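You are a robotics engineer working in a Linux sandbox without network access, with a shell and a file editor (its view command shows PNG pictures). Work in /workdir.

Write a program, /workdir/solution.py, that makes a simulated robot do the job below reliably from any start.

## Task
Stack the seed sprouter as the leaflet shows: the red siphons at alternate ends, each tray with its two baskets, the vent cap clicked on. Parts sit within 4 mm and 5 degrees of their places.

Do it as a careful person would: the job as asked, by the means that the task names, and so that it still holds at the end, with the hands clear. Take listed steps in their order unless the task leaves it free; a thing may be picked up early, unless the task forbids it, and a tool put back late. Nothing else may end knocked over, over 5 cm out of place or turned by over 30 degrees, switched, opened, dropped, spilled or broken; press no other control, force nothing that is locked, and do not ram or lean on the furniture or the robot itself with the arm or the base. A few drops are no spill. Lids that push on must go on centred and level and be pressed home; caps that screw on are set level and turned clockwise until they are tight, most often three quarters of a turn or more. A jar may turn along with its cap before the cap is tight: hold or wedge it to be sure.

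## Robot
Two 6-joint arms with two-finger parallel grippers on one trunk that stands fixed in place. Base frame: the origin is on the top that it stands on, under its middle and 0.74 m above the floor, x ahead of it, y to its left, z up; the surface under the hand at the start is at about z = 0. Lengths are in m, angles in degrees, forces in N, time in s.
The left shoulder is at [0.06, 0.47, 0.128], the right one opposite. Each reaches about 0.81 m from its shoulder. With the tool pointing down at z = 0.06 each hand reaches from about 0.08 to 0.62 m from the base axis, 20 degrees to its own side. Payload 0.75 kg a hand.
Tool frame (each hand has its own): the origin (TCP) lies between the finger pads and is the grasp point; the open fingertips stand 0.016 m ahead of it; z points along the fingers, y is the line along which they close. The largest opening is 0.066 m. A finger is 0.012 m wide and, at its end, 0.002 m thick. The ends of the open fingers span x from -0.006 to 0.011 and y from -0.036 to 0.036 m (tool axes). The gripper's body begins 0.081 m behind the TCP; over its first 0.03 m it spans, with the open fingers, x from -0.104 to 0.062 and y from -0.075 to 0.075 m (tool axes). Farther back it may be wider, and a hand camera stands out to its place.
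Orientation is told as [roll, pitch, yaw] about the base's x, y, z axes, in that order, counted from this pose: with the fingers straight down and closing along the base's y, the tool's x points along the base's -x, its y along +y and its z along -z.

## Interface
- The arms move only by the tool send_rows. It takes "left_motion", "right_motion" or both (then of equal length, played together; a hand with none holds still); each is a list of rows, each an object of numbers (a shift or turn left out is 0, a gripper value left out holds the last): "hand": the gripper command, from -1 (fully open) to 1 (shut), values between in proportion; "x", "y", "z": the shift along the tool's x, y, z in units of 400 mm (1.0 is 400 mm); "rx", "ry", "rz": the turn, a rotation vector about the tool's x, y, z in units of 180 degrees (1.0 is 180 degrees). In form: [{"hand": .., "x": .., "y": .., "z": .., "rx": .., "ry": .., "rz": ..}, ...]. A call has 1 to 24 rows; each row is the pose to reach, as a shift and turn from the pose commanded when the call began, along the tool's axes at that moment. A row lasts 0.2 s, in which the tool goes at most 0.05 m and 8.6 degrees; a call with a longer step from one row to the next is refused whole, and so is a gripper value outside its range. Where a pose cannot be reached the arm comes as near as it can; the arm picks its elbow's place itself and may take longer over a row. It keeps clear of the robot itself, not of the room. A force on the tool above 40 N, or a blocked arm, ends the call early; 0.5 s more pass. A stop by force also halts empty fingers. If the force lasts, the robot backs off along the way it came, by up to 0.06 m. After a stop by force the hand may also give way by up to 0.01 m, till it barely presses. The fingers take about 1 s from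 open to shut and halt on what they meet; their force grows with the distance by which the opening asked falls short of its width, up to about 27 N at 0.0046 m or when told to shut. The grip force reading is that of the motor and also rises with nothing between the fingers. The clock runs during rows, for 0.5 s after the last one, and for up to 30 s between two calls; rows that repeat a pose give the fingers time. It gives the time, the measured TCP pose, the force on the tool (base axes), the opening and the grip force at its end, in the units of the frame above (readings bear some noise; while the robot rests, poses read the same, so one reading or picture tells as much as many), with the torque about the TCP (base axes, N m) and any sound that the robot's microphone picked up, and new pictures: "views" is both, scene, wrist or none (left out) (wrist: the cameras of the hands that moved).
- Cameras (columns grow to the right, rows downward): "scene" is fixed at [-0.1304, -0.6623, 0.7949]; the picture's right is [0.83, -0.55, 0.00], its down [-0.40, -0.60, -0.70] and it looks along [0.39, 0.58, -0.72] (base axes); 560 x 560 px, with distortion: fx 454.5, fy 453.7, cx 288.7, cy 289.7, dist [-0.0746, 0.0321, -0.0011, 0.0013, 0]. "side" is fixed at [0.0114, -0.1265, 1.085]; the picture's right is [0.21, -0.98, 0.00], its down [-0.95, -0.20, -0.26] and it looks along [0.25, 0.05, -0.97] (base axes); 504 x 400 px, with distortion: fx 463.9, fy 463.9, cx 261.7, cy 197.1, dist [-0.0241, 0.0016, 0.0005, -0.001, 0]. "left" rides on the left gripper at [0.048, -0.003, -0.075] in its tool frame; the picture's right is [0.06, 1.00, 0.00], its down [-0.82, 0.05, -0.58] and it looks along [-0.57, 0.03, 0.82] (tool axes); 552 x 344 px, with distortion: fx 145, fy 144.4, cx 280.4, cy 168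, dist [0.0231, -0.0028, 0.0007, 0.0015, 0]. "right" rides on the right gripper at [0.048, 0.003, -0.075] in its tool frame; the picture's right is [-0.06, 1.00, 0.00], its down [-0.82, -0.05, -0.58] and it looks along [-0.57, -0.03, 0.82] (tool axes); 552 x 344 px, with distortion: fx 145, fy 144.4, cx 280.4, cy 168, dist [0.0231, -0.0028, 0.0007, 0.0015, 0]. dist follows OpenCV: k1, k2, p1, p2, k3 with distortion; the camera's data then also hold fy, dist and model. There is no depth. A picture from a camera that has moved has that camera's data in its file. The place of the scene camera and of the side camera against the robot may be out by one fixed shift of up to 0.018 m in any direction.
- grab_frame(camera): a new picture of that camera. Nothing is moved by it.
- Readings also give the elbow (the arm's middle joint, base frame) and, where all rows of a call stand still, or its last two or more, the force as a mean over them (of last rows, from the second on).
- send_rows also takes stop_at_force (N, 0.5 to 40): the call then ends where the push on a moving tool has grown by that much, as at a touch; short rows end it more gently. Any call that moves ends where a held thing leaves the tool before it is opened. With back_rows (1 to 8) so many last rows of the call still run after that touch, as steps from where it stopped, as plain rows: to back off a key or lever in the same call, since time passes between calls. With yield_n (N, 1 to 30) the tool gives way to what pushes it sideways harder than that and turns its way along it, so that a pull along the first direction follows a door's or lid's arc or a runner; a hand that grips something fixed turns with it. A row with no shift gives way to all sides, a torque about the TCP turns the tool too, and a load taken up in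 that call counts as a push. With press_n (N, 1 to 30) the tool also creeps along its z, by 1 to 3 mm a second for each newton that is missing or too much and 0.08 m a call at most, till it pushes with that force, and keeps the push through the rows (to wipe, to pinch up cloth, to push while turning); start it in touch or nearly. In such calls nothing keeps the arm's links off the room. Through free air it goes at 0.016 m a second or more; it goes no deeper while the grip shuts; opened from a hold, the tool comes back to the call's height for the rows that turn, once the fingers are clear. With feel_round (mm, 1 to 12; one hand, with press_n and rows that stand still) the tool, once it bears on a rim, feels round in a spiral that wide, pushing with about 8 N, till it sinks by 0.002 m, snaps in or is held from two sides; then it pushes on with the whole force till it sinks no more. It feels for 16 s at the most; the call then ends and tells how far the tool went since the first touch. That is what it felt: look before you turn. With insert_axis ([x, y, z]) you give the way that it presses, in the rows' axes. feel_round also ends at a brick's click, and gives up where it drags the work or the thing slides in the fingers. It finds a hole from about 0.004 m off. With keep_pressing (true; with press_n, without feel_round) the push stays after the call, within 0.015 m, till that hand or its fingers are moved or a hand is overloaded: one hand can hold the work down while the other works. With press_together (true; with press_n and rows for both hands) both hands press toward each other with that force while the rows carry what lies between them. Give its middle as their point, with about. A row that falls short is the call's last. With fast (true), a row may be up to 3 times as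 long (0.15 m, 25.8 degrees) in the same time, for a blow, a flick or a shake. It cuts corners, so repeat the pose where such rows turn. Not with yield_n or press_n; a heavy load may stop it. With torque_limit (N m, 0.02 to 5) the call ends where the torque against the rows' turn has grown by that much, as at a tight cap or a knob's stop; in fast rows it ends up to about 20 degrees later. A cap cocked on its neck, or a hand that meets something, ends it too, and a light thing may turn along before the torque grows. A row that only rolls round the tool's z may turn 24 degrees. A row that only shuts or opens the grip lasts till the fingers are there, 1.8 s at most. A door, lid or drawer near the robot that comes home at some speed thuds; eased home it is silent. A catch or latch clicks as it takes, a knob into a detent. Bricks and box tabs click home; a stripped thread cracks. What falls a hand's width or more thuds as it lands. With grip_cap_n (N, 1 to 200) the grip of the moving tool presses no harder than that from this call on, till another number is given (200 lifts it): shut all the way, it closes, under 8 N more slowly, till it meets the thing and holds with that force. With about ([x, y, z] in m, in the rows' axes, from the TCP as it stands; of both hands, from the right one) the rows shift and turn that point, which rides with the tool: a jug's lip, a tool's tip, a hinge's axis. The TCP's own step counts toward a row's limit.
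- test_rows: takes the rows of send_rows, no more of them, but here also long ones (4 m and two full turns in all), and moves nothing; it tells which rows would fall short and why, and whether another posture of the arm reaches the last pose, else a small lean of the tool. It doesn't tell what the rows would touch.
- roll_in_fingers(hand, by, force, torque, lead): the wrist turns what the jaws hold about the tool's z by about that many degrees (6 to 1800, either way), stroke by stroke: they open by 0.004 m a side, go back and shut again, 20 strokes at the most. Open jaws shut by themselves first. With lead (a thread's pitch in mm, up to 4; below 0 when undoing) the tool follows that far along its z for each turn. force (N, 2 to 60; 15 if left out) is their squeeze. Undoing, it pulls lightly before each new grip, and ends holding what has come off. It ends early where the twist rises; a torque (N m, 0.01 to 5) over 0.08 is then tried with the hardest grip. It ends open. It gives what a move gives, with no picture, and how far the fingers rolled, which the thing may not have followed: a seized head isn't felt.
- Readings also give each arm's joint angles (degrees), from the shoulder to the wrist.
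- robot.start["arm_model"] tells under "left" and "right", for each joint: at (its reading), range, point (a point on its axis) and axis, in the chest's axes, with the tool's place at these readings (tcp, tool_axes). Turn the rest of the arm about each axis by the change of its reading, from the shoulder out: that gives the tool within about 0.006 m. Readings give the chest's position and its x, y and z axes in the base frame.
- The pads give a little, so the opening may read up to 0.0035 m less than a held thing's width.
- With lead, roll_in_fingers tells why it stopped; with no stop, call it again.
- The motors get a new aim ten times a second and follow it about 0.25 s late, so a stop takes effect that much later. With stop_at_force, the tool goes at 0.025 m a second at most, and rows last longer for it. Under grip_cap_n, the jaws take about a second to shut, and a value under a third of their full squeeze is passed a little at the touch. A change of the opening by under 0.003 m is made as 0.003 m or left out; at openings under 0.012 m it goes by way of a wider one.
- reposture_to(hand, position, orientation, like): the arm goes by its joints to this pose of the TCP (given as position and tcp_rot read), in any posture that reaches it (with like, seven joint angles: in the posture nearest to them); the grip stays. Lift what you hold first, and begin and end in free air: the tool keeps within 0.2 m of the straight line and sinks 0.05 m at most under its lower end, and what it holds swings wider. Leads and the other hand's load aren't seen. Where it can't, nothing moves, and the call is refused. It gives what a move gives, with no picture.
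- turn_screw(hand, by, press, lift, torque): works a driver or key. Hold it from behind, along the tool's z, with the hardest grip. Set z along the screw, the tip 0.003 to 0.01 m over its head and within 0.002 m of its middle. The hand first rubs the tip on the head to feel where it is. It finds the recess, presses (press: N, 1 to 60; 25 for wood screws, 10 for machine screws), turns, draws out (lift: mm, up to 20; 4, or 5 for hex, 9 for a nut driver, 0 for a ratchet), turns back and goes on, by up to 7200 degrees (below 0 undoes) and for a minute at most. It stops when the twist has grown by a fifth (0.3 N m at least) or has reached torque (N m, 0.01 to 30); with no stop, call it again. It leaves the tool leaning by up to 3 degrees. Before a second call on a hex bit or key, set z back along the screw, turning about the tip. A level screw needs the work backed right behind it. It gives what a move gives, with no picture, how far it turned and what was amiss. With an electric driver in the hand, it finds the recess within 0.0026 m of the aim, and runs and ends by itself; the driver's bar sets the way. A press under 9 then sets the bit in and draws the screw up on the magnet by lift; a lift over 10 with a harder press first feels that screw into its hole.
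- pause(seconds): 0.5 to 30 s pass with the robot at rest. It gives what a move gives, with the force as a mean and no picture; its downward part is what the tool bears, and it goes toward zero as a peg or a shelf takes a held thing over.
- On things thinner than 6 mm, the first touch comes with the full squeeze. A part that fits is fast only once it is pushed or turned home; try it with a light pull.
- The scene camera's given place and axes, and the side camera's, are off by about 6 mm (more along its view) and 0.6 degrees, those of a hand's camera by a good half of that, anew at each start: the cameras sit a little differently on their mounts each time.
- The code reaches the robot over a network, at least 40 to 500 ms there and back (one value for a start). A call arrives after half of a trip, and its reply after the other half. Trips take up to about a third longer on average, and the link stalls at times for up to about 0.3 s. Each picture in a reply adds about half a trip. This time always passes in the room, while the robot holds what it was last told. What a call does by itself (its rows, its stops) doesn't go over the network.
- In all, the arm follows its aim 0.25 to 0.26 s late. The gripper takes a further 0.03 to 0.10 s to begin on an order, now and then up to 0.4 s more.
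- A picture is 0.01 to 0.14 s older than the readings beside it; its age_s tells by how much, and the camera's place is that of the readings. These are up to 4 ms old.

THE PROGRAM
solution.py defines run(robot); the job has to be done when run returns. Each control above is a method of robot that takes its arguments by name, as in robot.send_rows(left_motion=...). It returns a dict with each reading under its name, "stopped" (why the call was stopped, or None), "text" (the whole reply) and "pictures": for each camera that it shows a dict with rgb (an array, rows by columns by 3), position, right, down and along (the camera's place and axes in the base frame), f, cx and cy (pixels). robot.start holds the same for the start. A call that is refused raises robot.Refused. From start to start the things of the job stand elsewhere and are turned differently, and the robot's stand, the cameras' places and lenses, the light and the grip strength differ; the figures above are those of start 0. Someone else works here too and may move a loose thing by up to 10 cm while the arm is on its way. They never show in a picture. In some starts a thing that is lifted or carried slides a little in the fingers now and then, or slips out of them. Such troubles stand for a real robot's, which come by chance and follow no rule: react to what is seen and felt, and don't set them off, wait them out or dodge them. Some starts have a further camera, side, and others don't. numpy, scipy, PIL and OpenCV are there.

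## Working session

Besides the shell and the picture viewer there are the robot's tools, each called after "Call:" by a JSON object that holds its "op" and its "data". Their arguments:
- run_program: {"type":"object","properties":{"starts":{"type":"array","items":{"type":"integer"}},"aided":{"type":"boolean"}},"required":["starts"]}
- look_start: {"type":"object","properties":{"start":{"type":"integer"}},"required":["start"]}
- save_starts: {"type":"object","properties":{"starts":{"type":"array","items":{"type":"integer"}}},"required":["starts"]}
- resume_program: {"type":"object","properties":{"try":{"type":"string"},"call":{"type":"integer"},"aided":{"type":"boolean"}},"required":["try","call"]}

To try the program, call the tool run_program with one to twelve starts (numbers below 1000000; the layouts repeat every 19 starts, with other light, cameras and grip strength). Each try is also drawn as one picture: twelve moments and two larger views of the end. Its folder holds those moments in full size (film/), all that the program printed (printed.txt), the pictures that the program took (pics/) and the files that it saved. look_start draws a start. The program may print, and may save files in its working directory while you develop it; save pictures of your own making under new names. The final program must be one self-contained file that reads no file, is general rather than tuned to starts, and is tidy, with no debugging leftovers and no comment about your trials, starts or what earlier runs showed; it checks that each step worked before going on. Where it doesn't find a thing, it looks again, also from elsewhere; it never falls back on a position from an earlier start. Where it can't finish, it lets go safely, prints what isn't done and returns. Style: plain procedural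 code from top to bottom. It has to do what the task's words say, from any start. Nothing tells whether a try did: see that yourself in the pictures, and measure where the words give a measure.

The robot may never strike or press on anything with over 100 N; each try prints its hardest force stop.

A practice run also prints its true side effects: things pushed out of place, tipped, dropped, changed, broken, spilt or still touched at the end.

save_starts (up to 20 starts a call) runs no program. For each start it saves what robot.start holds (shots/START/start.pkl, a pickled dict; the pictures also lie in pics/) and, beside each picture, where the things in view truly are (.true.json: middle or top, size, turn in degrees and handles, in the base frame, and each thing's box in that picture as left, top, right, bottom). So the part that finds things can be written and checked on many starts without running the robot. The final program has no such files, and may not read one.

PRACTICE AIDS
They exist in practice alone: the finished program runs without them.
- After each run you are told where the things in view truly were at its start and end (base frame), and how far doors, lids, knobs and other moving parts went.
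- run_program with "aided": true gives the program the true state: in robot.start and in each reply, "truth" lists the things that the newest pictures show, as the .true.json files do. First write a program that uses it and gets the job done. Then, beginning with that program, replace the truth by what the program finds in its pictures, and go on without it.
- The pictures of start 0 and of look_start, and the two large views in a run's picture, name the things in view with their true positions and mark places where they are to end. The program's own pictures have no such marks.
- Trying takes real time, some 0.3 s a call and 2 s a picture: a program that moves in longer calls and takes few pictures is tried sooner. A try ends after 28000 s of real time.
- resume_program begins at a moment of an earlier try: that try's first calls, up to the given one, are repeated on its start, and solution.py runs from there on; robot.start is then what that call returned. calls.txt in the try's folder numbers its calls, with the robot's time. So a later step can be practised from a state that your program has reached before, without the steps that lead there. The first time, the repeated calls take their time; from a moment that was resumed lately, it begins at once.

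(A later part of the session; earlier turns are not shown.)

```bash
cd /workdir && cat src/p3*.py src/p4*.py
```

```text
# ---------------------------------------------------------------- pictures

SEEN = 0.6
FAINTEST = 2.0


def camera_pose(picture):
    T = pose(picture["position"])
    axes = np.array([picture["right"], picture["down"], picture["along"]]).T
    T[:3, :3] = Rotation.from_matrix(axes).as_matrix()
    return T


def pixels(view, points):
    """Projects points given in the camera's frame."""
    lens = view["lens"]
    depth = np.maximum(points[..., 2], 1e-4)
    x, y = np.clip(points[..., 0] / depth, -3, 3), np.clip(points[..., 1] / depth, -3, 3)
    k1, k2, p1, p2, k3 = lens["dist"]
    r2 = np.minimum(x * x + y * y, 7)
    gain = 1 + r2 * (k1 + r2 * (k2 + r2 * k3))
    u = lens["f"] * (x * gain + 2 * p1 * x * y + p2 * (r2 + 2 * x * x)) + lens["cx"]
    v = lens["fy"] * (y * gain + p1 * (r2 + 2 * y * y) + 2 * p2 * x * y) + lens["cy"]
    return np.stack([u, v], -1).astype(np.float32)


def sample(image, uv, border=cv2.BORDER_REPLICATE):
    if len(uv) == 0:
        return np.zeros(uv.shape[:-1] + image.shape[2:], np.float32)
    if uv.ndim == 2:
        return sample(image, uv[None], border)[0]
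    return cv2.remap(image, uv.astype(np.float32), None, cv2.INTER_LINEAR, borderMode=border)


def camera_frames(view):
    """The frames at which the nodes of the arm's errors act; the last one is the camera."""
    arm = view["arm"]
    frames = chain(arm, view["q"])
    mount = frames[7] @ arm["mount"] @ arm["errors"][7]["T"]
    return frames[:7] + [mount, mount @ arm["errors"][8]["T"]]


def make_view(arm, picture):
    """Prepares a picture: its colours are balanced so that the mat is grey."""
    view = dict(arm=arm, lens=picture, width=arm["width"],
                q=model_joints(arm, camera_pose(picture) @ inv(arm["mount"])))
    open_view(view)
    rgb = cv2.GaussianBlur(picture["rgb"].astype(np.float32), (0, 0), 0.6)
    ground = np.mgrid[-0.1:0.7:0.01, -0.55:0.55:0.01, 0:1].reshape(3, -1).T
    uv = pixels(view, apply(inv(camera_frames(view)[-1]), ground))
    seen = sample(rgb, uv[sample(view["free"], uv, cv2.BORDER_CONSTANT) > 0.99])
    if arm["held"] is None and len(seen) > 100:
        arm["mat"] = np.median(seen[seen.sum(1) <= np.percentile(seen.sum(1), 60)], axis=0) + 1
    mat = arm["mat"]
    view["rgb"] = rgb * (mat.mean() / mat)
    view["mat"] = mat.mean()
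    view["channels"] = {name: view["rgb"] @ np.float32(mix) for name, mix in CHANNELS.items()}
    light = view["channels"]["pale"] + np.float32(view["mat"])
    for name, channel in view["channels"].items():
        channel *= 80 / view["mat"] if name in COLOURLESS else 160 / light
    return view


def open_view(view):
    """Gives the view an error of its own in the filter, and masks the fingers."""
    arm = view["arm"]
    reset_node(arm["errors"][8], np.eye(4), spread(0.3, 0.3, 0.12, 0.12))
    to_camera = inv(arm["mount"] @ arm["errors"][7]["T"])
    free = np.zeros(view["lens"]["rgb"].shape[:2], np.float32)
    free[2:-2, 2:-2] = 1
    for piece in finger_pieces(view["width"]):
        points = apply(to_camera, piece)
        points = np.vstack([points + d * MM for d in (X, -X, Y, -Y)])
        cv2.fillConvexPoly(free, cv2.convexHull(pixels(view, points).astype(np.int32)), 0)
    view["free"] = cv2.erode(free, np.ones((3, 3)))


def world_pose(thing):
    """A held thing's pose is kept in the frame of its hand's camera."""
    arm = thing["hand"]
    if arm is None:
        return thing["T"]
    return tool_pose(arm) @ arm["mount"] @ arm["errors"][7]["T"] @ thing["T"]


def predict(view, thing):
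    """The thing's pose in the camera's frame, and how the filter's nodes move it."""
    jacobian = np.zeros((6, len(FILTER["cov"])))
    if "at" in thing:
        jacobian[:, thing["at"]] = np.eye(6)
    if thing["hand"] is view["arm"]:
        return thing["T"], jacobian
    frames = camera_frames(view)
    to_thing = inv(world_pose(thing))
    for node, frame in zip(view["arm"]["errors"], frames):
        jacobian[:, node["at"]] = -adjoint(to_thing @ frame)
    return inv(to_thing @ frames[-1]), jacobian


def neighbours(view, thing):
    """The other things near the line of sight, with their poses in the camera's frame."""
    to_camera = inv(camera_frames(view)[-1])
    poses = [(other, other["T"] if other["hand"] is view["arm"] else to_camera @ world_pose(other))
             for other in THINGS if other is not thing and other is not thing["inside"]]
    middle = apply(predict(view, thing)[0], thing["body"]["middle"])
    near = []
    for other, T in poses:
        centre = apply(T, other["body"]["middle"])
        apart = np.arccos(np.clip(centre @ middle / norm(centre) / norm(middle), -1, 1))
        if apart < 0.1 + 1.3 * (other["radius"] / norm(centre) + thing["radius"] / norm(middle)):
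            near.append((other, T))
    return near


def visible_outline(view, thing, T, others):
    """The free part of a thing's outline: pixels, outward normals, and their motion per twist."""
    step = 2 * max(norm(T[:3, 3]), 0.08) / view["lens"]["f"]
    step = min(step, thing["radius"] / 6)
    points, tangent, normal = silhouette(thing["shape"], inv(T)[:3, 3], step)
    total = len(points)
    uv = pixels(view, apply(T, points))
    keep = (sample(view["free"], uv, cv2.BORDER_CONSTANT) > 0.99) & (apply(T, points)[:, 2] > 0.02)
    for other, U in others:
        confusing = other["channel"] and thing["channel"] in ("pale", other["channel"])
        for out in (0, 1.2 * step):
            probe = apply(inv(U) @ T, points + normal * out)
            keep &= entry(other["body"], inv(U)[:3, 3], probe) >= (np.inf if confusing else 1)
    points, tangent, normal, uv = points[keep], tangent[keep], normal[keep], uv[keep]
    motion = np.stack([pixels(view, apply(T, points + d * MM)) - pixels(view, apply(T, points - d * MM))
                       for d in (X, Y, Z)], -1) / (2 * MM)
    along = np.einsum("nij,nj->ni", motion, tangent)
    across = np.c_[along[:, 1], -along[:, 0]] / (norm(along, axis=1)[:, None] + 1e-9)
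    across *= np.sign(np.einsum("ni,nij,nj->n", across, motion, normal))[:, None]
    push = np.einsum("ni,nij->nj", across, motion)
    return uv, across, np.c_[push, np.cross(points, push)], len(uv) / max(total, 1)


def nearest_edges(view, channel, uv, across, reach):
    """Along each normal, the offset and the strength of the best edge that is brighter inside."""
    s = np.arange(-2 * reach.max(initial=1) - 1, 2 * reach.max(initial=1) + 1.01, 0.25)
    line = uv[:, None] + s[:, None] * across[:, None]
    profile = sample(view["channels"][channel], line)
    free = sample(view["free"], line, cv2.BORDER_CONSTANT)[:, 2:-2] > 0.5
    slope, s = (profile[:, :-4] - profile[:, 4:]) * free, s[2:-2]
    left, middle, right = slope[:, :-2], slope[:, 1:-1], slope[:, 2:]
    peak = (middle >= left) & (middle > right) & (middle > 0) & free[:, :-2] & free[:, 2:]
    worth = np.sqrt(middle * peak) * np.exp(-0.5 * (s[1:-1] / reach[:, None]) ** 2)
    i, k = np.arange(len(uv)), worth.argmax(1)
    a, b, c = left[i, k], middle[i, k], right[i, k]
    return s[1:-1][k] + 0.125 * np.clip((a - c) / (a - 2 * b + c - 1e-9), -1, 1), b * peak[i, k]


def fit_outlines(view, things):
    """Fits the things' outlines to the picture together, within what the filter allows.

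    Gives a record for each thing that is in view, and the prior covariance of their twists.
    """
    fits = []
    for thing in things:
        T, jacobian = predict(view, thing)
        fit = dict(thing=thing, T=T, jacobian=jacobian, others=neighbours(view, thing))
        if len(visible_outline(view, thing, T, fit["others"])[0]) >= 12:
            fits.append(fit)
    if not fits:
        return [], None
    # Each fit has seven unknowns: the twist, and how far the edges are shifted outward by blur.
    jacobian = np.vstack([np.pad(fit["jacobian"], ((0, 1), (0, 0))) for fit in fits])
    prior = jacobian @ FILTER["cov"] @ jacobian.T
    for k, fit in enumerate(fits):
        fit["rows"] = slice(7 * k, 7 * k + 7)
        prior[fit["rows"], fit["rows"]] += model_error(fit["thing"], fit["T"])
    stiffness, x = inv(prior), np.zeros(len(prior))
    for limit in (12, 7, 4.5, 3, 2, 1.3, 1, 1):
        for fit in fits:
            match_edges(view, fit, x[fit["rows"]], prior[fit["rows"], fit["rows"]], limit)
        for narrowing in (1, 0.5, 0.3, 0.3):
            information, pull = stiffness.copy(), np.zeros(len(x))
            for fit in fits:
                J, rows = fit["motion"], fit["rows"]
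                miss = (J @ x[rows] - fit["goal"]) / np.maximum(0.35, narrowing * fit["reach"])
                weight = fit["clear"] / (1 + miss ** 2) / (0.3 ** 2 * max(1, len(J) / 40))
                fit["information"], fit["pull"] = (J.T * weight) @ J, (J.T * weight) @ fit["goal"]
                information[rows, rows] += fit["information"]
                pull[rows] = fit["pull"]
            x = np.linalg.solve(information, pull)
    for fit in fits:
        fit["shift"] = x[fit["rows"]]
        fit["support"] = support(fit)
    return fits, prior


def model_error(thing, T):
    """How far one fit may be off for reasons that all its edges share."""
    far = norm(T[:3, 3])
    cov = np.pad(spread(0.05 + 0.5 * far, 0.05 + 0.5 * far, 0.1 + 2 * far, 0.1 + 0.5 * far), (0, 1))
    cov[:3, :3] += np.outer(inv(T)[:3, 3], inv(T)[:3, 3]) * 0.004 ** 2
    cov[6, 6] = 0.3 ** 2
    if "at" not in thing:
        cov[:6, :6] += thing["doubt"]
    return cov


def match_edges(view, fit, shift, prior, limit):
    thing = fit["thing"]
    T = fit["T"] @ pose(shift[:3], shift[3:6])
    uv, across, motion, fit["share"] = visible_outline(view, thing, T, fit["others"])
    motion = np.c_[motion, np.ones(len(uv))]
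    reach = np.clip(1.5 * np.sqrt(np.einsum("ni,ij,nj->n", motion, prior, motion)), 1, limit)
    offset, strength = nearest_edges(view, thing["channel"], uv, across, reach)
    fit.update(motion=motion, reach=reach, goal=offset + motion[:, :6] @ shift[:6],
               clear=strength > FAINTEST, strength=strength)


def on_edge(fit):
    return fit["clear"] & (abs(fit["motion"] @ fit["shift"] - fit["goal"]) < 0.9)


def support(fit):
    """The share of the outline that lies on an edge, in the direction where it is least."""
    if len(fit["goal"]) < 12 or abs(fit["shift"][6]) > 1.6:
        return 0.0
    good = on_edge(fit)
    level = fit["motion"][:, [0, 1, 5]] / [1, 1, fit["thing"]["radius"]]
    floor = np.eye(3) * 0.02 * (level ** 2).sum()
    ratio = np.linalg.solve(level.T @ level + floor, level[good].T @ level[good] + floor * good.mean())
    return np.linalg.eigvals(ratio).real.min()


def observe(view, things):
    """Refines the filter with those outlines that are seen where expected. Gives all fits."""
    fits, prior = fit_outlines(view, things)
    taken = [fit for fit in fits if fit["support"] > SEEN]
    if taken:
        rows = np.concatenate([np.r_[fit["rows"]] for fit in taken])
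        prior = prior[np.ix_(rows, rows)]
        posterior = inv(inv(prior) + block_diag(*(fit["information"] for fit in taken)))
        jacobian = np.vstack([np.pad(fit["jacobian"], ((0, 1), (0, 0))) for fit in taken])
        shift = posterior @ np.concatenate([fit["pull"] for fit in taken])
        update_filter(jacobian, prior, shift, posterior)
    return fits


# ---------------------------------------------------------------- finding things

def new_thing(kind, T, sort=None, channel=None):
    body = BODIES[kind]
    return dict(kind=kind, sort=sort, channel=channel, T=T, hand=None, shape=SHAPES.get(kind),
                body=body, radius=norm(body["corners"] - body["middle"], axis=1).max(),
                seen=0, missed=0, stub_votes=0.0, placed=False, base=TABLE, inside=None, tried=[])


def forget(thing):
    THINGS[:] = [other for other in THINGS if other is not thing]


def on_plane(view, image, xs, ys, z):
    """The image as it lies on a level plane, and where it is in free view."""
    grid = np.stack(np.meshgrid(xs, ys, [z], indexing="ij"), -1)[:, :, 0]
    points = apply(inv(camera_frames(view)[-1]), grid)
    uv = pixels(view, points)
    free = (sample(view["free"], uv, cv2.BORDER_CONSTANT) > 0.99) & (points[..., 2] > 0.02)
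    return sample(image, uv), free


def edge_maps(view, channel, xs, ys, z, slack):
    """For 24 directions, how well an edge that faces that way shows near each cell of a plane."""
    image, free = on_plane(view, view["channels"][channel], xs, ys, z)
    gx, gy = cv2.Sobel(image, -1, 0, 1, scale=1 / 8), cv2.Sobel(image, -1, 1, 0, scale=1 / 8)
    size = np.sqrt(gx * gx + gy * gy + 3.0 ** 2)
    maps = []
    for a in np.arange(24) * np.pi / 12:
        facing = np.maximum(-(gx * np.float32(np.cos(a)) + gy * np.float32(np.sin(a))) / size, 0)
        near = cv2.dilate(facing * facing * facing * free, np.ones((slack, slack)))
        maps.append(np.where(free, near, np.float32(np.nan)))
    return np.array(maps)


def candidates(view, sort, level):
    """The most likely poses of a sort of part that stands on a level plane."""
    kind, _, channel, _ = SORTS[sort]
    rings = np.array(OUTLINES[kind]) * MM + Z * level
    if kind in ROUND:
        facing, along, yaws = np.arange(12) * np.pi / 6, 0, [0.0]
    else:
        facing, along = np.repeat(np.arange(4) * np.pi / 2, 6), np.tile(np.linspace(-0.75, 0.75, 6), 4)
        yaws = np.arange(0, 180, 6) * DEG
    unit = np.array([np.cos(facing) - along * np.sin(facing), np.sin(facing) + along * np.cos(facing)])
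    cell, cells, border = 2.5 * MM, 170, 48
    eye = camera_frames(view)[-1][:3, 3]
    xs, ys = (eye[k] + np.arange(-cells, cells + 1) * cell for k in (0, 1))
    maps = [edge_maps(view, channel, xs, ys, z, 5 if length > 0.1 else 3) for length, _, z in rings]
    inside, free = on_plane(view, view["channels"][channel], xs, ys, (level + rings[0, 2]) / 2)
    likely = cv2.dilate(inside * free, np.ones((7, 7))) > (100 if channel in COLOURLESS else 10)
    stride = 1 if kind in ROUND else 2
    i, j = np.array(np.nonzero(likely[border:-border:stride, border:-border:stride])) * stride + border
    found = []
    for yaw in yaws:
        angle, edges, outward = facing + yaw, [], []
        for (length, width, z), edge_map in zip(rings, maps):
            offsets = upright(0, 0, 0, yaw)[:2, :2] @ (unit * [[length], [width]]) / 2 / cell
            I, J = np.round(offsets)[:, None].astype(int) + np.array([i, j])[:, :, None]
            edges.append(edge_map[np.round(angle * 12 / np.pi).astype(int) % 24, I, J])
            outward.append(((I - cells) * np.cos(angle) + (J - cells) * np.sin(angle)) / (eye[2] - z))
        edge = np.where(outward[0] > outward[1], *edges)
        score = np.nan_to_num(edge, nan=0.25).mean(1) * (np.isnan(edge).mean(1) < 0.45)
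        found += [(score[k], xs[i[k]], ys[j[k]], yaw) for k in np.nonzero(score > 0.4)[0]]
    best = []
    for _, x, y, yaw in sorted(found, reverse=True):
        if len(best) < 6 and all(np.hypot(x - T[0, 3], y - T[1, 3]) > 15 * MM for T in best):
            best.append(upright(x, y, level, yaw))
    return best


def tint(view, T, points):
    uv = pixels(view, apply(T, points))
    colours = sample(view["rgb"], uv[sample(view["free"], uv, cv2.BORDER_CONSTANT) > 0.99])
    if len(colours) < 6:
        return np.full(2, np.nan)
    r, g, b = np.median(colours, axis=0)
    return np.array([r - g, (r + g) / 2 - b]) * 3 / (r + g + b + 1)


def looks_right(view, thing, T):
    """Whether the colours in and around the outline at T are those of the part on the mat."""
    points, _, normal = silhouette(thing["shape"], inv(T)[:3, 3], thing["radius"] / 8)
    middle = thing["shape"][0]["middle"]
    within = tint(view, T, middle + (points - middle) * (0.92 if thing["kind"] == "basket" else 0.6))
    own = SORTS[thing["sort"]][3]
    return (norm(within - own) < 0.15 + 0.5 * norm(own)
            and norm(tint(view, T, points + normal * 8 * MM)) < 0.3)


def overlap(a, b):
    """Whether the middle of one thing stands within the other."""
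    for outer, inner in ((a, b), (b, a)):
        point = apply(inv(world_pose(outer)) @ world_pose(inner), inner["body"]["middle"])
        if distance(outer["body"], point) < 4 * MM:
            return True
    return False


def discover(view, sort, level=0.0, inside=None):
    """Gives the parts of a sort that the view shows and that are not yet known."""
    kind, _, channel, _ = SORTS[sort]
    found = []
    for T in candidates(view, sort, level):
        thing = new_thing(kind, T, sort, channel)
        thing.update(doubt=spread(3, 0.05, 0.02, 3), inside=inside)
        if any(overlap(thing, other) for other in THINGS if other is not inside):
            continue
        for fit in fit_outlines(view, [thing])[0]:
            relative = fit["T"] @ pose(fit["shift"][:3], fit["shift"][3:6])
            if fit["support"] > 0.68 and fit["share"] > 0.55 and looks_right(view, thing, relative):
                add_node(thing, T, spread(100, 0.05, 0.02, 60))
                jacobian = predict(view, thing)[1][[0, 1, 5]]
                narrow_filter(jacobian, np.diag([4 * MM, 4 * MM, 4 * DEG]) ** 2)
                THINGS.append(thing)
                found.append(thing)
    return found


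def turn_about(thing):
    half_turn = upright(0, 0, 0, np.pi)
    thing["T"] = thing["T"] @ half_turn
    FILTER["cov"][thing["at"]] = adjoint(half_turn) @ FILTER["cov"][thing["at"]]
    FILTER["cov"][:, thing["at"]] = FILTER["cov"][:, thing["at"]] @ adjoint(half_turn).T


def vote_on_stub(view, tray):
    """Turns a tray about if the black hole of its stub shows at the other end."""
    T = predict(view, tray)[0]
    holes = np.mgrid[-3:3.1, -3:3.1, 0:1].reshape(3, -1).T * MM
    for end in (1, -1):
        centres = holes + STUB * (end, 1, 1)
        uv = pixels(view, apply(T, centres[:, None] + np.vstack([0 * X, disc(9, 0)])))
        if sample(view["free"], uv, cv2.BORDER_CONSTANT).min() > 0.99:
            pale = sample(view["channels"]["pale"], uv)
            dark = (1 - pale[:, 0] / np.percentile(pale[:, 1:], 30, axis=1)).max()
            tray["stub_votes"] += end * (min(dark, 0.3) - 0.08)
    if tray["stub_votes"] < 0:
        tray["stub_votes"] *= -1
        turn_about(tray)


def track(view):
    """Refines everything that is near, and counts what was and what was not seen."""
    near = [thing for thing in THINGS if thing["shape"] and thing["hand"] in (None, view["arm"])
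            and norm(predict(view, thing)[0][:3, 3]) < 0.45]
    for thing in THINGS:
        thing["fit"] = None
    for fit in observe(view, near):
        thing = fit["thing"]
        thing["fit"] = fit
        if fit["support"] > SEEN:
            thing["seen"] += 1
            if thing["kind"] == "tray" and thing["hand"] is None and not thing["placed"]:
                vote_on_stub(view, thing)
        elif fit["support"] < 0.35 and fit["share"] > 0.5:
            thing["missed"] += 1


def of_sort(sort):
    return [thing for thing in THINGS if thing["sort"] == sort]


def merit(thing):
    """How much speaks for a thing being there."""
    return thing["seen"] - 2 * thing["missed"]


def study(views, sorts):
    """Goes through the views, finds the parts of these sorts, and keeps the best of each."""
    for thing in THINGS:
        thing.update(seen=0, missed=0, stub_votes=0.0)
    for view in views:
        open_view(view)
        track(view)
        wanted = [sort for sort in sorts if sum(merit(thing) > 2 for thing in of_sort(sort)) < SORTS[sort][1]]
        if sum((discover(view, sort) for sort in wanted), []):
            track(view)
        for thing in list(THINGS):
            if thing["missed"] > thing["seen"]:
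                forget(thing)
    for sort in sorts:
        for rank, thing in enumerate(sorted(of_sort(sort), key=merit, reverse=True)):
            if rank >= SORTS[sort][1] or merit(thing) < 1:
                forget(thing)


def find_leaflet(views):
    """The leaflet's foot is a straight edge with the mat in front of it, and it has two ends."""
    cell = 5 * MM
    xs, ys = np.arange(0.3, 0.75, cell), np.arange(-0.7, 0.7, cell)
    total, weight = np.zeros((2, len(xs), len(ys)), np.float32)
    for view in views:
        pale, free = on_plane(view, view["channels"]["pale"], xs, ys, 0.0)
        behind, before = np.roll(pale, -1, 0), np.roll(pale, 1, 0)
        free &= np.roll(free, -1, 0) & np.roll(free, 1, 0)
        total += free * np.clip(np.log((behind + 1) / (before + 1)) / 0.4, 0, 1)
        weight += free
    edge = total / (weight + 0.5)
    best = (0, 0, 0, 0)
    for slant in np.arange(-20, 21) * DEG:
        kernel = np.zeros((41, 121), np.float32)
        for s in range(-56, 57):
            kernel[20 - round(s * np.sin(slant)), 60 + round(s * np.cos(slant))] += 1 if abs(s) <= 42 else -1
        score = cv2.filter2D(edge, -1, kernel / 85, borderType=cv2.BORDER_CONSTANT)
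        i, j = np.unravel_index(score.argmax(), score.shape)
        best = max(best, (score[i, j], xs[i], ys[j], slant))
    score, x, y, slant = best
    if score > 0.3:
        T = upright(x, y, 0, slant - np.pi / 2) @ pose(Y * 96.5 * MM)
        THINGS.append(new_thing("leaflet", T, channel="pale"))
    return score
```

```bash
cd /workdir && cat src/p5*.py src/p6*.py
```

```text
# ---------------------------------------------------------------- moving among the things

def block(xs, ys, zs, step=15):
    """Points on the faces of a box, from measures in mm."""
    axes = [np.linspace(low, high, 2 + int((high - low) / step)) for low, high in (xs, ys, zs)]
    grid = np.stack(np.meshgrid(*axes), -1).reshape(-1, 3)
    return grid[((grid == grid.min(0)) | (grid == grid.max(0))).any(1)] * MM


HAND = np.vstack([block((-32, 32), (-73, 73), (-113, -81)), block((34, 62), (-15, 15), (-110, -66)),
                  block((-108, -40), (-26, 26), (-155, -98)),
                  block((-40, 40), (-35, 35), (-230, -115), 30)])
FOCUS = pose(np.array([3, 0, 28]) * MM)


def finger_points(width):
    pieces = finger_pieces(width)
    slopes = [np.linspace(piece[:4], piece[4:8], 9).reshape(-1, 3) for piece in pieces[::3]]
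    return np.vstack(pieces + slopes)


def load_points(thing, in_tool):
    corners = thing["body"]["corners"]
    return apply(in_tool, block(*np.c_[corners.min(0), corners.max(0)] / MM, 12))


def in_hand(arm):
    """The pose of the held thing in the tool's frame."""
    return inv(tool_pose(arm)) @ world_pose(arm["held"])


def things_near(points, margin):
    """The standing things that may lie within margin of the points."""
    things = [thing for thing in THINGS if thing["hand"] is None]
    middles = np.array([thing["T"][:3, :3] @ thing["body"]["middle"] + thing["T"][:3, 3] for thing in things])
    beyond = np.maximum(np.maximum(points.min(0) - middles, middles - points.max(0)), 0)
    return [thing for thing, far in zip(things, norm(beyond, axis=1)) if far < thing["radius"] + margin]


def gap_to(thing, points):
    return distance(thing["body"], apply(inv(thing["T"]), points)).min()


def clearance(arm, q, points, near=()):
    """The least gap, up to 30 mm, between the things and the arm with these points of its fingers and load.

    The points may come close to the things in near, and dip into the first of them if it is a tray.
    """
    frames = chain(arm, q)
    body, points = apply(frames[-1], HAND), apply(frames[-1], points)
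    forearm = np.linspace(frames[3][:3, 3], frames[5][:3, 3], 8)
    gaps = [30 * MM, body[:, 2].min(), points[:, 2].min() + 25 * MM * bool(near)]
    gaps += [gap_to(thing, forearm) - 40 * MM for thing in things_near(forearm, 70 * MM) if thing["kind"] != "turret"]
    gaps += [gap_to(thing, body) for thing in things_near(body, 30 * MM)]
    gaps += [gap_to(thing, points) for thing in things_near(points, 30 * MM)
             if not any(thing is other for other in near)]
    if near and near[0]["kind"] == "tray":
        local = apply(inv(near[0]["T"]), points)
        within = (np.array([85, 43]) * MM - abs(local[:, :2])).min(1)
        gaps.append(np.maximum(local[:, 2] - 46 * MM, within).min() + 4 * MM)
    return min(gaps)


def within_reach(arm, T):
    """The pose, drawn in towards the shoulder if it is too far out for the elbow or the wrist."""
    inward = (arm["shoulder"] - T[:3, 3] + arm["lengths"][2] * T[:3, 2]) * (1, 1, 0)
    for _ in range(40):
        q = true_joints(arm, T, 1)
        if q[2] > 17 * DEG and q[4] < 119 * DEG:
            break
        T = pose(inward * 5 * MM / norm(inward)) @ T
    return T


def levelled(T, in_tool):
    """The tool pose T, turned about the held thing so that this stands upright."""
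    held = T @ in_tool
    return upright(*held[:3, 3], yaw_of(held)) @ inv(in_tool)


def route(arm, start, goal, points, in_tool=None):
    """The lowest free way between two sets of joints, as a list of joints; None if there is none."""
    count = 2 + rows_needed(arm, start, goal, 25 * MM, 10 * DEG)
    tools = [chain(arm, q)[-1] for q in np.linspace(start, goal, count)]
    if in_tool is not None:
        tools[1:-1] = [levelled(T, in_tool) for T in tools[1:-1]]
    ends = [(chain(arm, q)[-1][:3, 3], clearance(arm, q, points)) for q in (start, goal)]
    low = min(place[2] for place, _ in ends)
    for height in np.r_[0, np.arange(low + 0.02, 0.36, 0.02)]:
        rise, fall = ([raised(T, lift) for lift in np.arange(0.02, height - T[2, 3], 0.02)]
                      for T in (tools[0], tools[-1]))
        path = [start]
        for T in rise + [raised(T, max(height - T[2, 3], 0)) for T in tools] + fall[::-1]:
            q = joints_for(arm, within_reach(arm, T), 2)
            needed = min([25 * MM] + [gap - 3 * MM + 0.2 * norm(T[:3, 3] - place) for place, gap in ends])
            if q is None or abs(q - path[-1]).max() > 40 * DEG or clearance(arm, q, points) < needed:
                break
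            path.append(q)
        else:
            return [q for q in path if min(abs(q - start).max(), abs(q - goal).max()) > 1.5 * DEG] + [goal]
    return None


def detour(arm, start, goal, points, in_tool):
    """A way round: by a pose beside one of its ends, or else by the arm's place of rest."""
    ends = [chain(arm, q)[-1] for q in (goal, start)]
    shifts = [pose((far * np.cos(a), far * np.sin(a), far / 2))
              for far in (0.06, 0.12) for a in np.array([1, 2, 0, -1, 3, -2]) * arm["side"] * np.pi / 4]
    for via in [joints_for(arm, shift @ T) for shift in shifts for T in ends] + [rest_joints(arm)]:
        if via is not None and clearance(arm, via, points) > 20 * MM:
            there = route(arm, start, via, points, in_tool)
            onward = there and route(arm, via, goal, points, in_tool)
            if onward:
                return there + onward
    return None


def rest_joints(arm):
    return joints_for(arm, hand_at(0.22, arm["side"] * 0.43, 0.24, -arm["side"] * 20 * DEG))


def hand_at(x, y, z, yaw, pitch=0.0):
    T = upright(x, y, z, yaw) @ pose(turn=-Y * pitch)
    T[:3, :3] = T[:3, :3] @ DOWN
    return T


def travel(robot, arm, goal):
    """Takes the arm to the joints goal, over whatever is in the way. The other arm makes room."""
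    for other in ARMS.values():
        if other is not arm and not other["resting"]:
            rest(robot, other)
    arm["resting"] = False
    move_freely(robot, arm, goal)


def rest(robot, arm):
    move_freely(robot, arm, rest_joints(arm))
    arm["resting"] = True


def carried_points(arm):
    """Points of the fingers and of what they hold, in the tool's frame."""
    load = [load_points(arm["held"], in_hand(arm))] if arm["held"] else []
    return np.vstack([finger_points(arm["width"])] + load)


def way_to(arm, goal):
    points, in_tool = carried_points(arm), in_hand(arm) if arm["held"] else None
    return route(arm, arm["q"], goal, points, in_tool) or detour(arm, arm["q"], goal, points, in_tool)


def move_freely(robot, arm, goal):
    if not arm["synced"]:
        reposture(robot, arm, arm["q"])
    path = way_to(arm, goal)
    if path is None:
        raise Trouble(f"the {arm['name']} arm has no free way")
    follow(robot, arm, path)


def miss(arm, q, T):
    """How far the point ahead of the fingers is from where T has it, as a twist in base axes."""
    now, goal = chain(arm, q)[-1] @ FOCUS, T @ FOCUS
    return np.r_[goal[:3, 3] - now[:3, 3], twist(goal @ inv(now))[3:]]


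def closest_joints(arm, q, T, free):
    """Brings the tool as near to T as the free joints can; a little tilt is cheap."""
    weights = 1 / np.array([0.15 * MM, 0.15 * MM, 1 * MM, 1 * DEG, 1 * DEG, 0.2 * DEG])
    q = q.copy()
    for _ in range(3):
        frames = chain(arm, q)
        point = (frames[-1] @ FOCUS)[:3, 3]
        axes = np.array([frame[:3, :3] @ axis for frame, axis in zip(frames[1:], AXES)])
        levers = point - np.array([frame[:3, 3] for frame in frames[1:7]])
        jacobian = np.c_[np.cross(axes, levers), axes].T[:, free]
        q[free] += np.linalg.lstsq(jacobian * weights[:, None], miss(arm, q, T) * weights, rcond=None)[0]
    return q


JERK = np.array([0.15, 0.25, 0.35, 0.11, 0.13, 0.25]) * DEG
BACK = np.array([0, 0, 0, 0.7, 0.9, 0.7]) * DEG


def settle(robot, arm, T, slack=1.0):
    """Brings the tool exactly to T. The joints move in small jerks, so this takes a few tries."""
    for attempt in range(12):
        free = abs(closest_joints(arm, arm["q"], T, np.ones(6, bool)) - arm["q"]) > JERK * slack
        free[3:] = True
        change = closest_joints(arm, arm["q"], T, free) - arm["q"]
        change *= abs(change) > JERK * slack * (1 + 0.05 * attempt)
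        if not change.any():
            return
        run_up = np.sign(change) * np.maximum(BACK - abs(change), 0)
        follow(robot, arm, [arm["q"] - run_up] * bool(run_up.any()) + [arm["q"] + change], 10 * MM)


def glide(robot, arm, T, step=10 * MM, learn=True):
    """Moves the tool straight to T. Joints that would hardly move are left as they are."""
    start = tool_pose(arm)
    shift, turn = twist(inv(start) @ T).reshape(2, 3)
    free = abs(reach(arm, within_reach(arm, T)) - arm["q"]) > JERK
    free[3:] = True
    path = [arm["q"]]
    for s in np.linspace(0, 1, 2 + int(norm(shift) / step))[1:]:
        path.append(closest_joints(arm, path[-1], within_reach(arm, start @ pose(shift * s, turn * s)), free))
    follow(robot, arm, path[1:], step * 1.1, learn)


def swung(arm, T, lift):
    """The pose from which the shoulder alone brings the tool down by lift to T."""
    q = reach(arm, T)
    q[1] -= lift / norm((T @ FOCUS)[:2, 3] - arm["shoulder"][:2])
    return chain(arm, q)[-1]


def dip(robot, arm, T):
    """Lowers the tool to the height of T by the shoulder alone, so that it cannot stray."""
    q = arm["q"].copy()
    q[1] -= miss(arm, q, T)[2] / norm((T @ FOCUS)[:2, 3] - arm["shoulder"][:2])
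    follow(robot, arm, [q], 3 * MM, learn=False)


def press_home(robot, arm):
    """Pushes down by the shoulder, harder and harder until a catch snaps, and eases off again."""
    light = arm["order"]
    while not arm["snapped"] and arm["push"] < 24 and arm["order"][1] < light[1] + 7 * DEG:
        send(robot, arm, [arm["order"] + np.eye(6)[1] * 0.6 * DEG] * 2)
    send(robot, arm, list(np.linspace(arm["order"], light, 5)))


# ---------------------------------------------------------------- choosing a grip

# The leaflet's steps: each sort of part, and its seat on the uppermost tier of the stack.
STEPS = [step for level, colour in enumerate(("green", "orange", "purple")) for step in (
    ("tray", upright(0, 0, 41 * MM, np.pi) if level else upright(0, 0, 47 * MM)),
    (colour + " basket", upright(-56.5 * MM, 0, 9 * MM)),
    (colour + " basket", upright(7.5 * MM, 0, 9 * MM)),
    ("siphon", upright(STUB[0], 0, 9 * MM)))]
STEPS += [("lid", upright(0, 0, 41 * MM)), ("vent cap", upright(0, 0, 10 * MM))]
TIERS = ("dish", "tray", "lid")
TABLE = dict(kind="table", T=np.eye(4))

# For each kind: the point that the pads take (the divider of a tray, the tab of a basket, the
# knob of the lid) in mm, the turns that leave the thing the same in degrees, and its grips.
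# A grip is the hand's turn on the thing, the thickness held, the opening to come with, a cost.
GRIPS = {
    "tray": ((-25, 0, 23), (0,), [(90, 5.5, 28, 0), (-90, 5.5, 28, 0)]),
    "basket": ((0, 0, 23), (0, 180), [(90, 7, 26, 0), (0, 21, 38, 4)]),
    "siphon": ((0, 0, 18), range(0, 360, 15), [(0, 19, 34, 0)]),
    "lid": ((0, 0, 19), (0, 180), [(turn, 22, 44, 0) for turn in range(0, 180, 30)]),
    "cap": ((0, 0, 13), range(0, 360, 15), [(0, 32, 50, 0)]),
}
PAD = pose(np.array([3, 0, 8]) * MM)
HOVER = 60 * MM


def stacked():
    return [thing for thing in THINGS if thing["placed"]]


def tiers():
    return sorted((thing for thing in stacked() if thing["kind"] in TIERS), key=lambda thing: thing["T"][2, 3])


def loose(sort):
    return [thing for thing in of_sort(sort) if not thing["placed"]]


def hover(arm, T):
    return within_reach(arm, raised(T, HOVER))


def is_inside(thing, base):
    return base["kind"] == "tray" and thing["kind"] not in TIERS


def depth_of(thing, base):
    """How far the fingers have to go straight down to a thing that is on base."""
    return 45 * MM if is_inside(thing, base) else 22 * MM


def stance_cost(arm, T, points, near, depth):
    """What speaks against the tool going straight down by depth to T; inf if it cannot."""
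    cost = 0
    for tool in (raised(T, depth), T, hover(arm, T)):
        q = joints_for(arm, tool, 1)
        if q is None or room_in_joints(q) < 5 * DEG:
            return np.inf
        gap = clearance(arm, q, points, near)
        if gap < 5 * MM:
            return np.inf
        cost = max(cost, (max(25 * MM - gap, 0) / (10 * MM)) ** 2
                   + (max(25 * DEG - room_in_joints(q), 0) / (15 * DEG)) ** 2)
    return cost


def best_turn(arm, thing, T, base, grip, opening):
    """The cost and the turn of the best way to stand at a thing that is at T, on base."""
    near = [thing] if base is TABLE else [base, thing] + stacked()
    fingers, depth = finger_points(opening), depth_of(thing, base)
    best = (np.inf, 0)
    for turn in GRIPS[thing["kind"]][1]:
        if best[0] > 0:
            tool = T @ upright(0, 0, 0, turn * DEG) @ grip
            best = min(best, (stance_cost(arm, tool, fingers, near, depth), turn * DEG))
    return best


def best_plan(thing, start, base, seat, limit=np.inf):
    """The best way to take a thing from start to its seat on base, if one costs less than limit."""
    point, _, grips = GRIPS[thing["kind"]]
    origin = thing["base"] if start is thing["T"] else TABLE
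    plan = None
    for pitch in np.array([0, 8, -8, 16, -16, 24, -24, 32, -32, 40, -40, 48, -48]) * DEG:
        for spin, thickness, opening, grip_cost in grips:
            grip = hand_at(*np.array(point) * MM, spin * DEG, pitch) @ inv(PAD)
            for arm in ARMS.values():
                key = (arm["name"], spin, pitch)
                cost = grip_cost + (pitch / (16 * DEG)) ** 2
                cost += sum(4 * (key[0] == old[0]) + 4 * (key == old) for old in thing["tried"])
                if cost >= limit:
                    continue
                pick_cost, a = best_turn(arm, thing, start, origin, grip, opening * MM)
                if cost + pick_cost >= limit:
                    continue
                place_cost, b = best_turn(arm, thing, base["T"] @ seat, base, grip, opening * MM)
                if cost + pick_cost + place_cost < limit:
                    limit = cost + pick_cost + place_cost
                    plan = dict(arm=arm, thing=thing, grip=upright(0, 0, 0, a) @ grip, base=base,
                                seat=seat @ upright(0, 0, 0, b - a), thickness=thickness * MM,
                                opening=opening * MM, cost=limit, key=key, nudge=np.zeros(3))
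    return plan


def free_spots(thing):
    """Upright poses on the mat with room around them, the handiest first."""
    here = world_pose(thing)
    points = load_points(thing, np.eye(4))
    grid = np.mgrid[0.1:0.47:0.03, -0.42:0.43:0.03].reshape(2, -1).T
    way = norm(grid - here[:2, 3], axis=1) + 2 * np.maximum(0.25 - norm(grid - tiers()[0]["T"][:2, 3], axis=1), 0)
    for x, y in grid[np.argsort(way)]:
        for turn in (0,) if thing["kind"] in ROUND else (0, 45, -45, 90):
            spot = upright(x, y, 0, yaw_of(here) + turn * DEG)
            if all(distance(other["body"], apply(inv(other["T"]) @ spot, points)).min() > 18 * MM
                   for other in THINGS if other is not thing and other["hand"] is None):
                yield spot


def grown_stack(step):
    """The tiers that will have been added to the stack when this step's turn comes."""
    tower = tiers()
    for sort, seat in [(sort, seat) for sort, seat in STEPS[:step] if sort in TIERS][len(tower) - 1:]:
        tower.append(dict(new_thing(sort, tower[-1]["T"] @ seat), placed=True))
    return tower[len(tiers()):]


def plan_step(thing, start, step, limit=np.inf):
    """The best way from start to the seat of a step, with the stack as high as it will be by then."""
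    added = grown_stack(step)
    THINGS.extend(added)
    plan = best_plan(thing, start, tiers()[-1], STEPS[step][1], limit)
    for tier in added:
        forget(tier)
    return plan


def plan_relay(thing, step, limit):
    """The best way to a free spot from which a thing can be stacked, if both cost less than limit."""
    least = 0
    if thing["base"] is TABLE:
        least = cost_of(best_plan(thing, thing["T"], TABLE, thing["T"], limit)) / 2
    best = None
    for count, spot in enumerate(free_spots(thing)):
        if limit < least + 2 + count / 8:
            break
        onward = plan_step(thing, spot, step, limit - least)
        plan = onward and best_plan(thing, thing["T"], TABLE, spot, limit - onward["cost"])
        if plan:
            best, limit = plan, plan["cost"] + onward["cost"]
    return best


def cost_of(plan):
    return plan["cost"] if plan else 35


def choose(thing, step):
    """The plan for a thing: straight to its seat, or to a handier spot if that is much easier."""
    plan = plan_step(thing, thing["T"], step)
    if cost_of(plan) > 10:
        plan = plan_relay(thing, step, cost_of(plan) - 4) or plan
    return plan


def assign(sort, first):
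    """Pairs the steps from first on that need a sort of part with the parts that suit them best."""
    steps = [step for step in range(first, len(STEPS)) if STEPS[step][0] == sort][:len(loose(sort))]
    if len(loose(sort)) < 2:
        return list(zip(steps, loose(sort)))
    costs = [[cost_of(plan_step(thing, thing["T"], step)) for thing in loose(sort)] for step in steps]
    return [(steps[i], loose(sort)[j]) for i, j in zip(*linear_sum_assignment(costs))]
```

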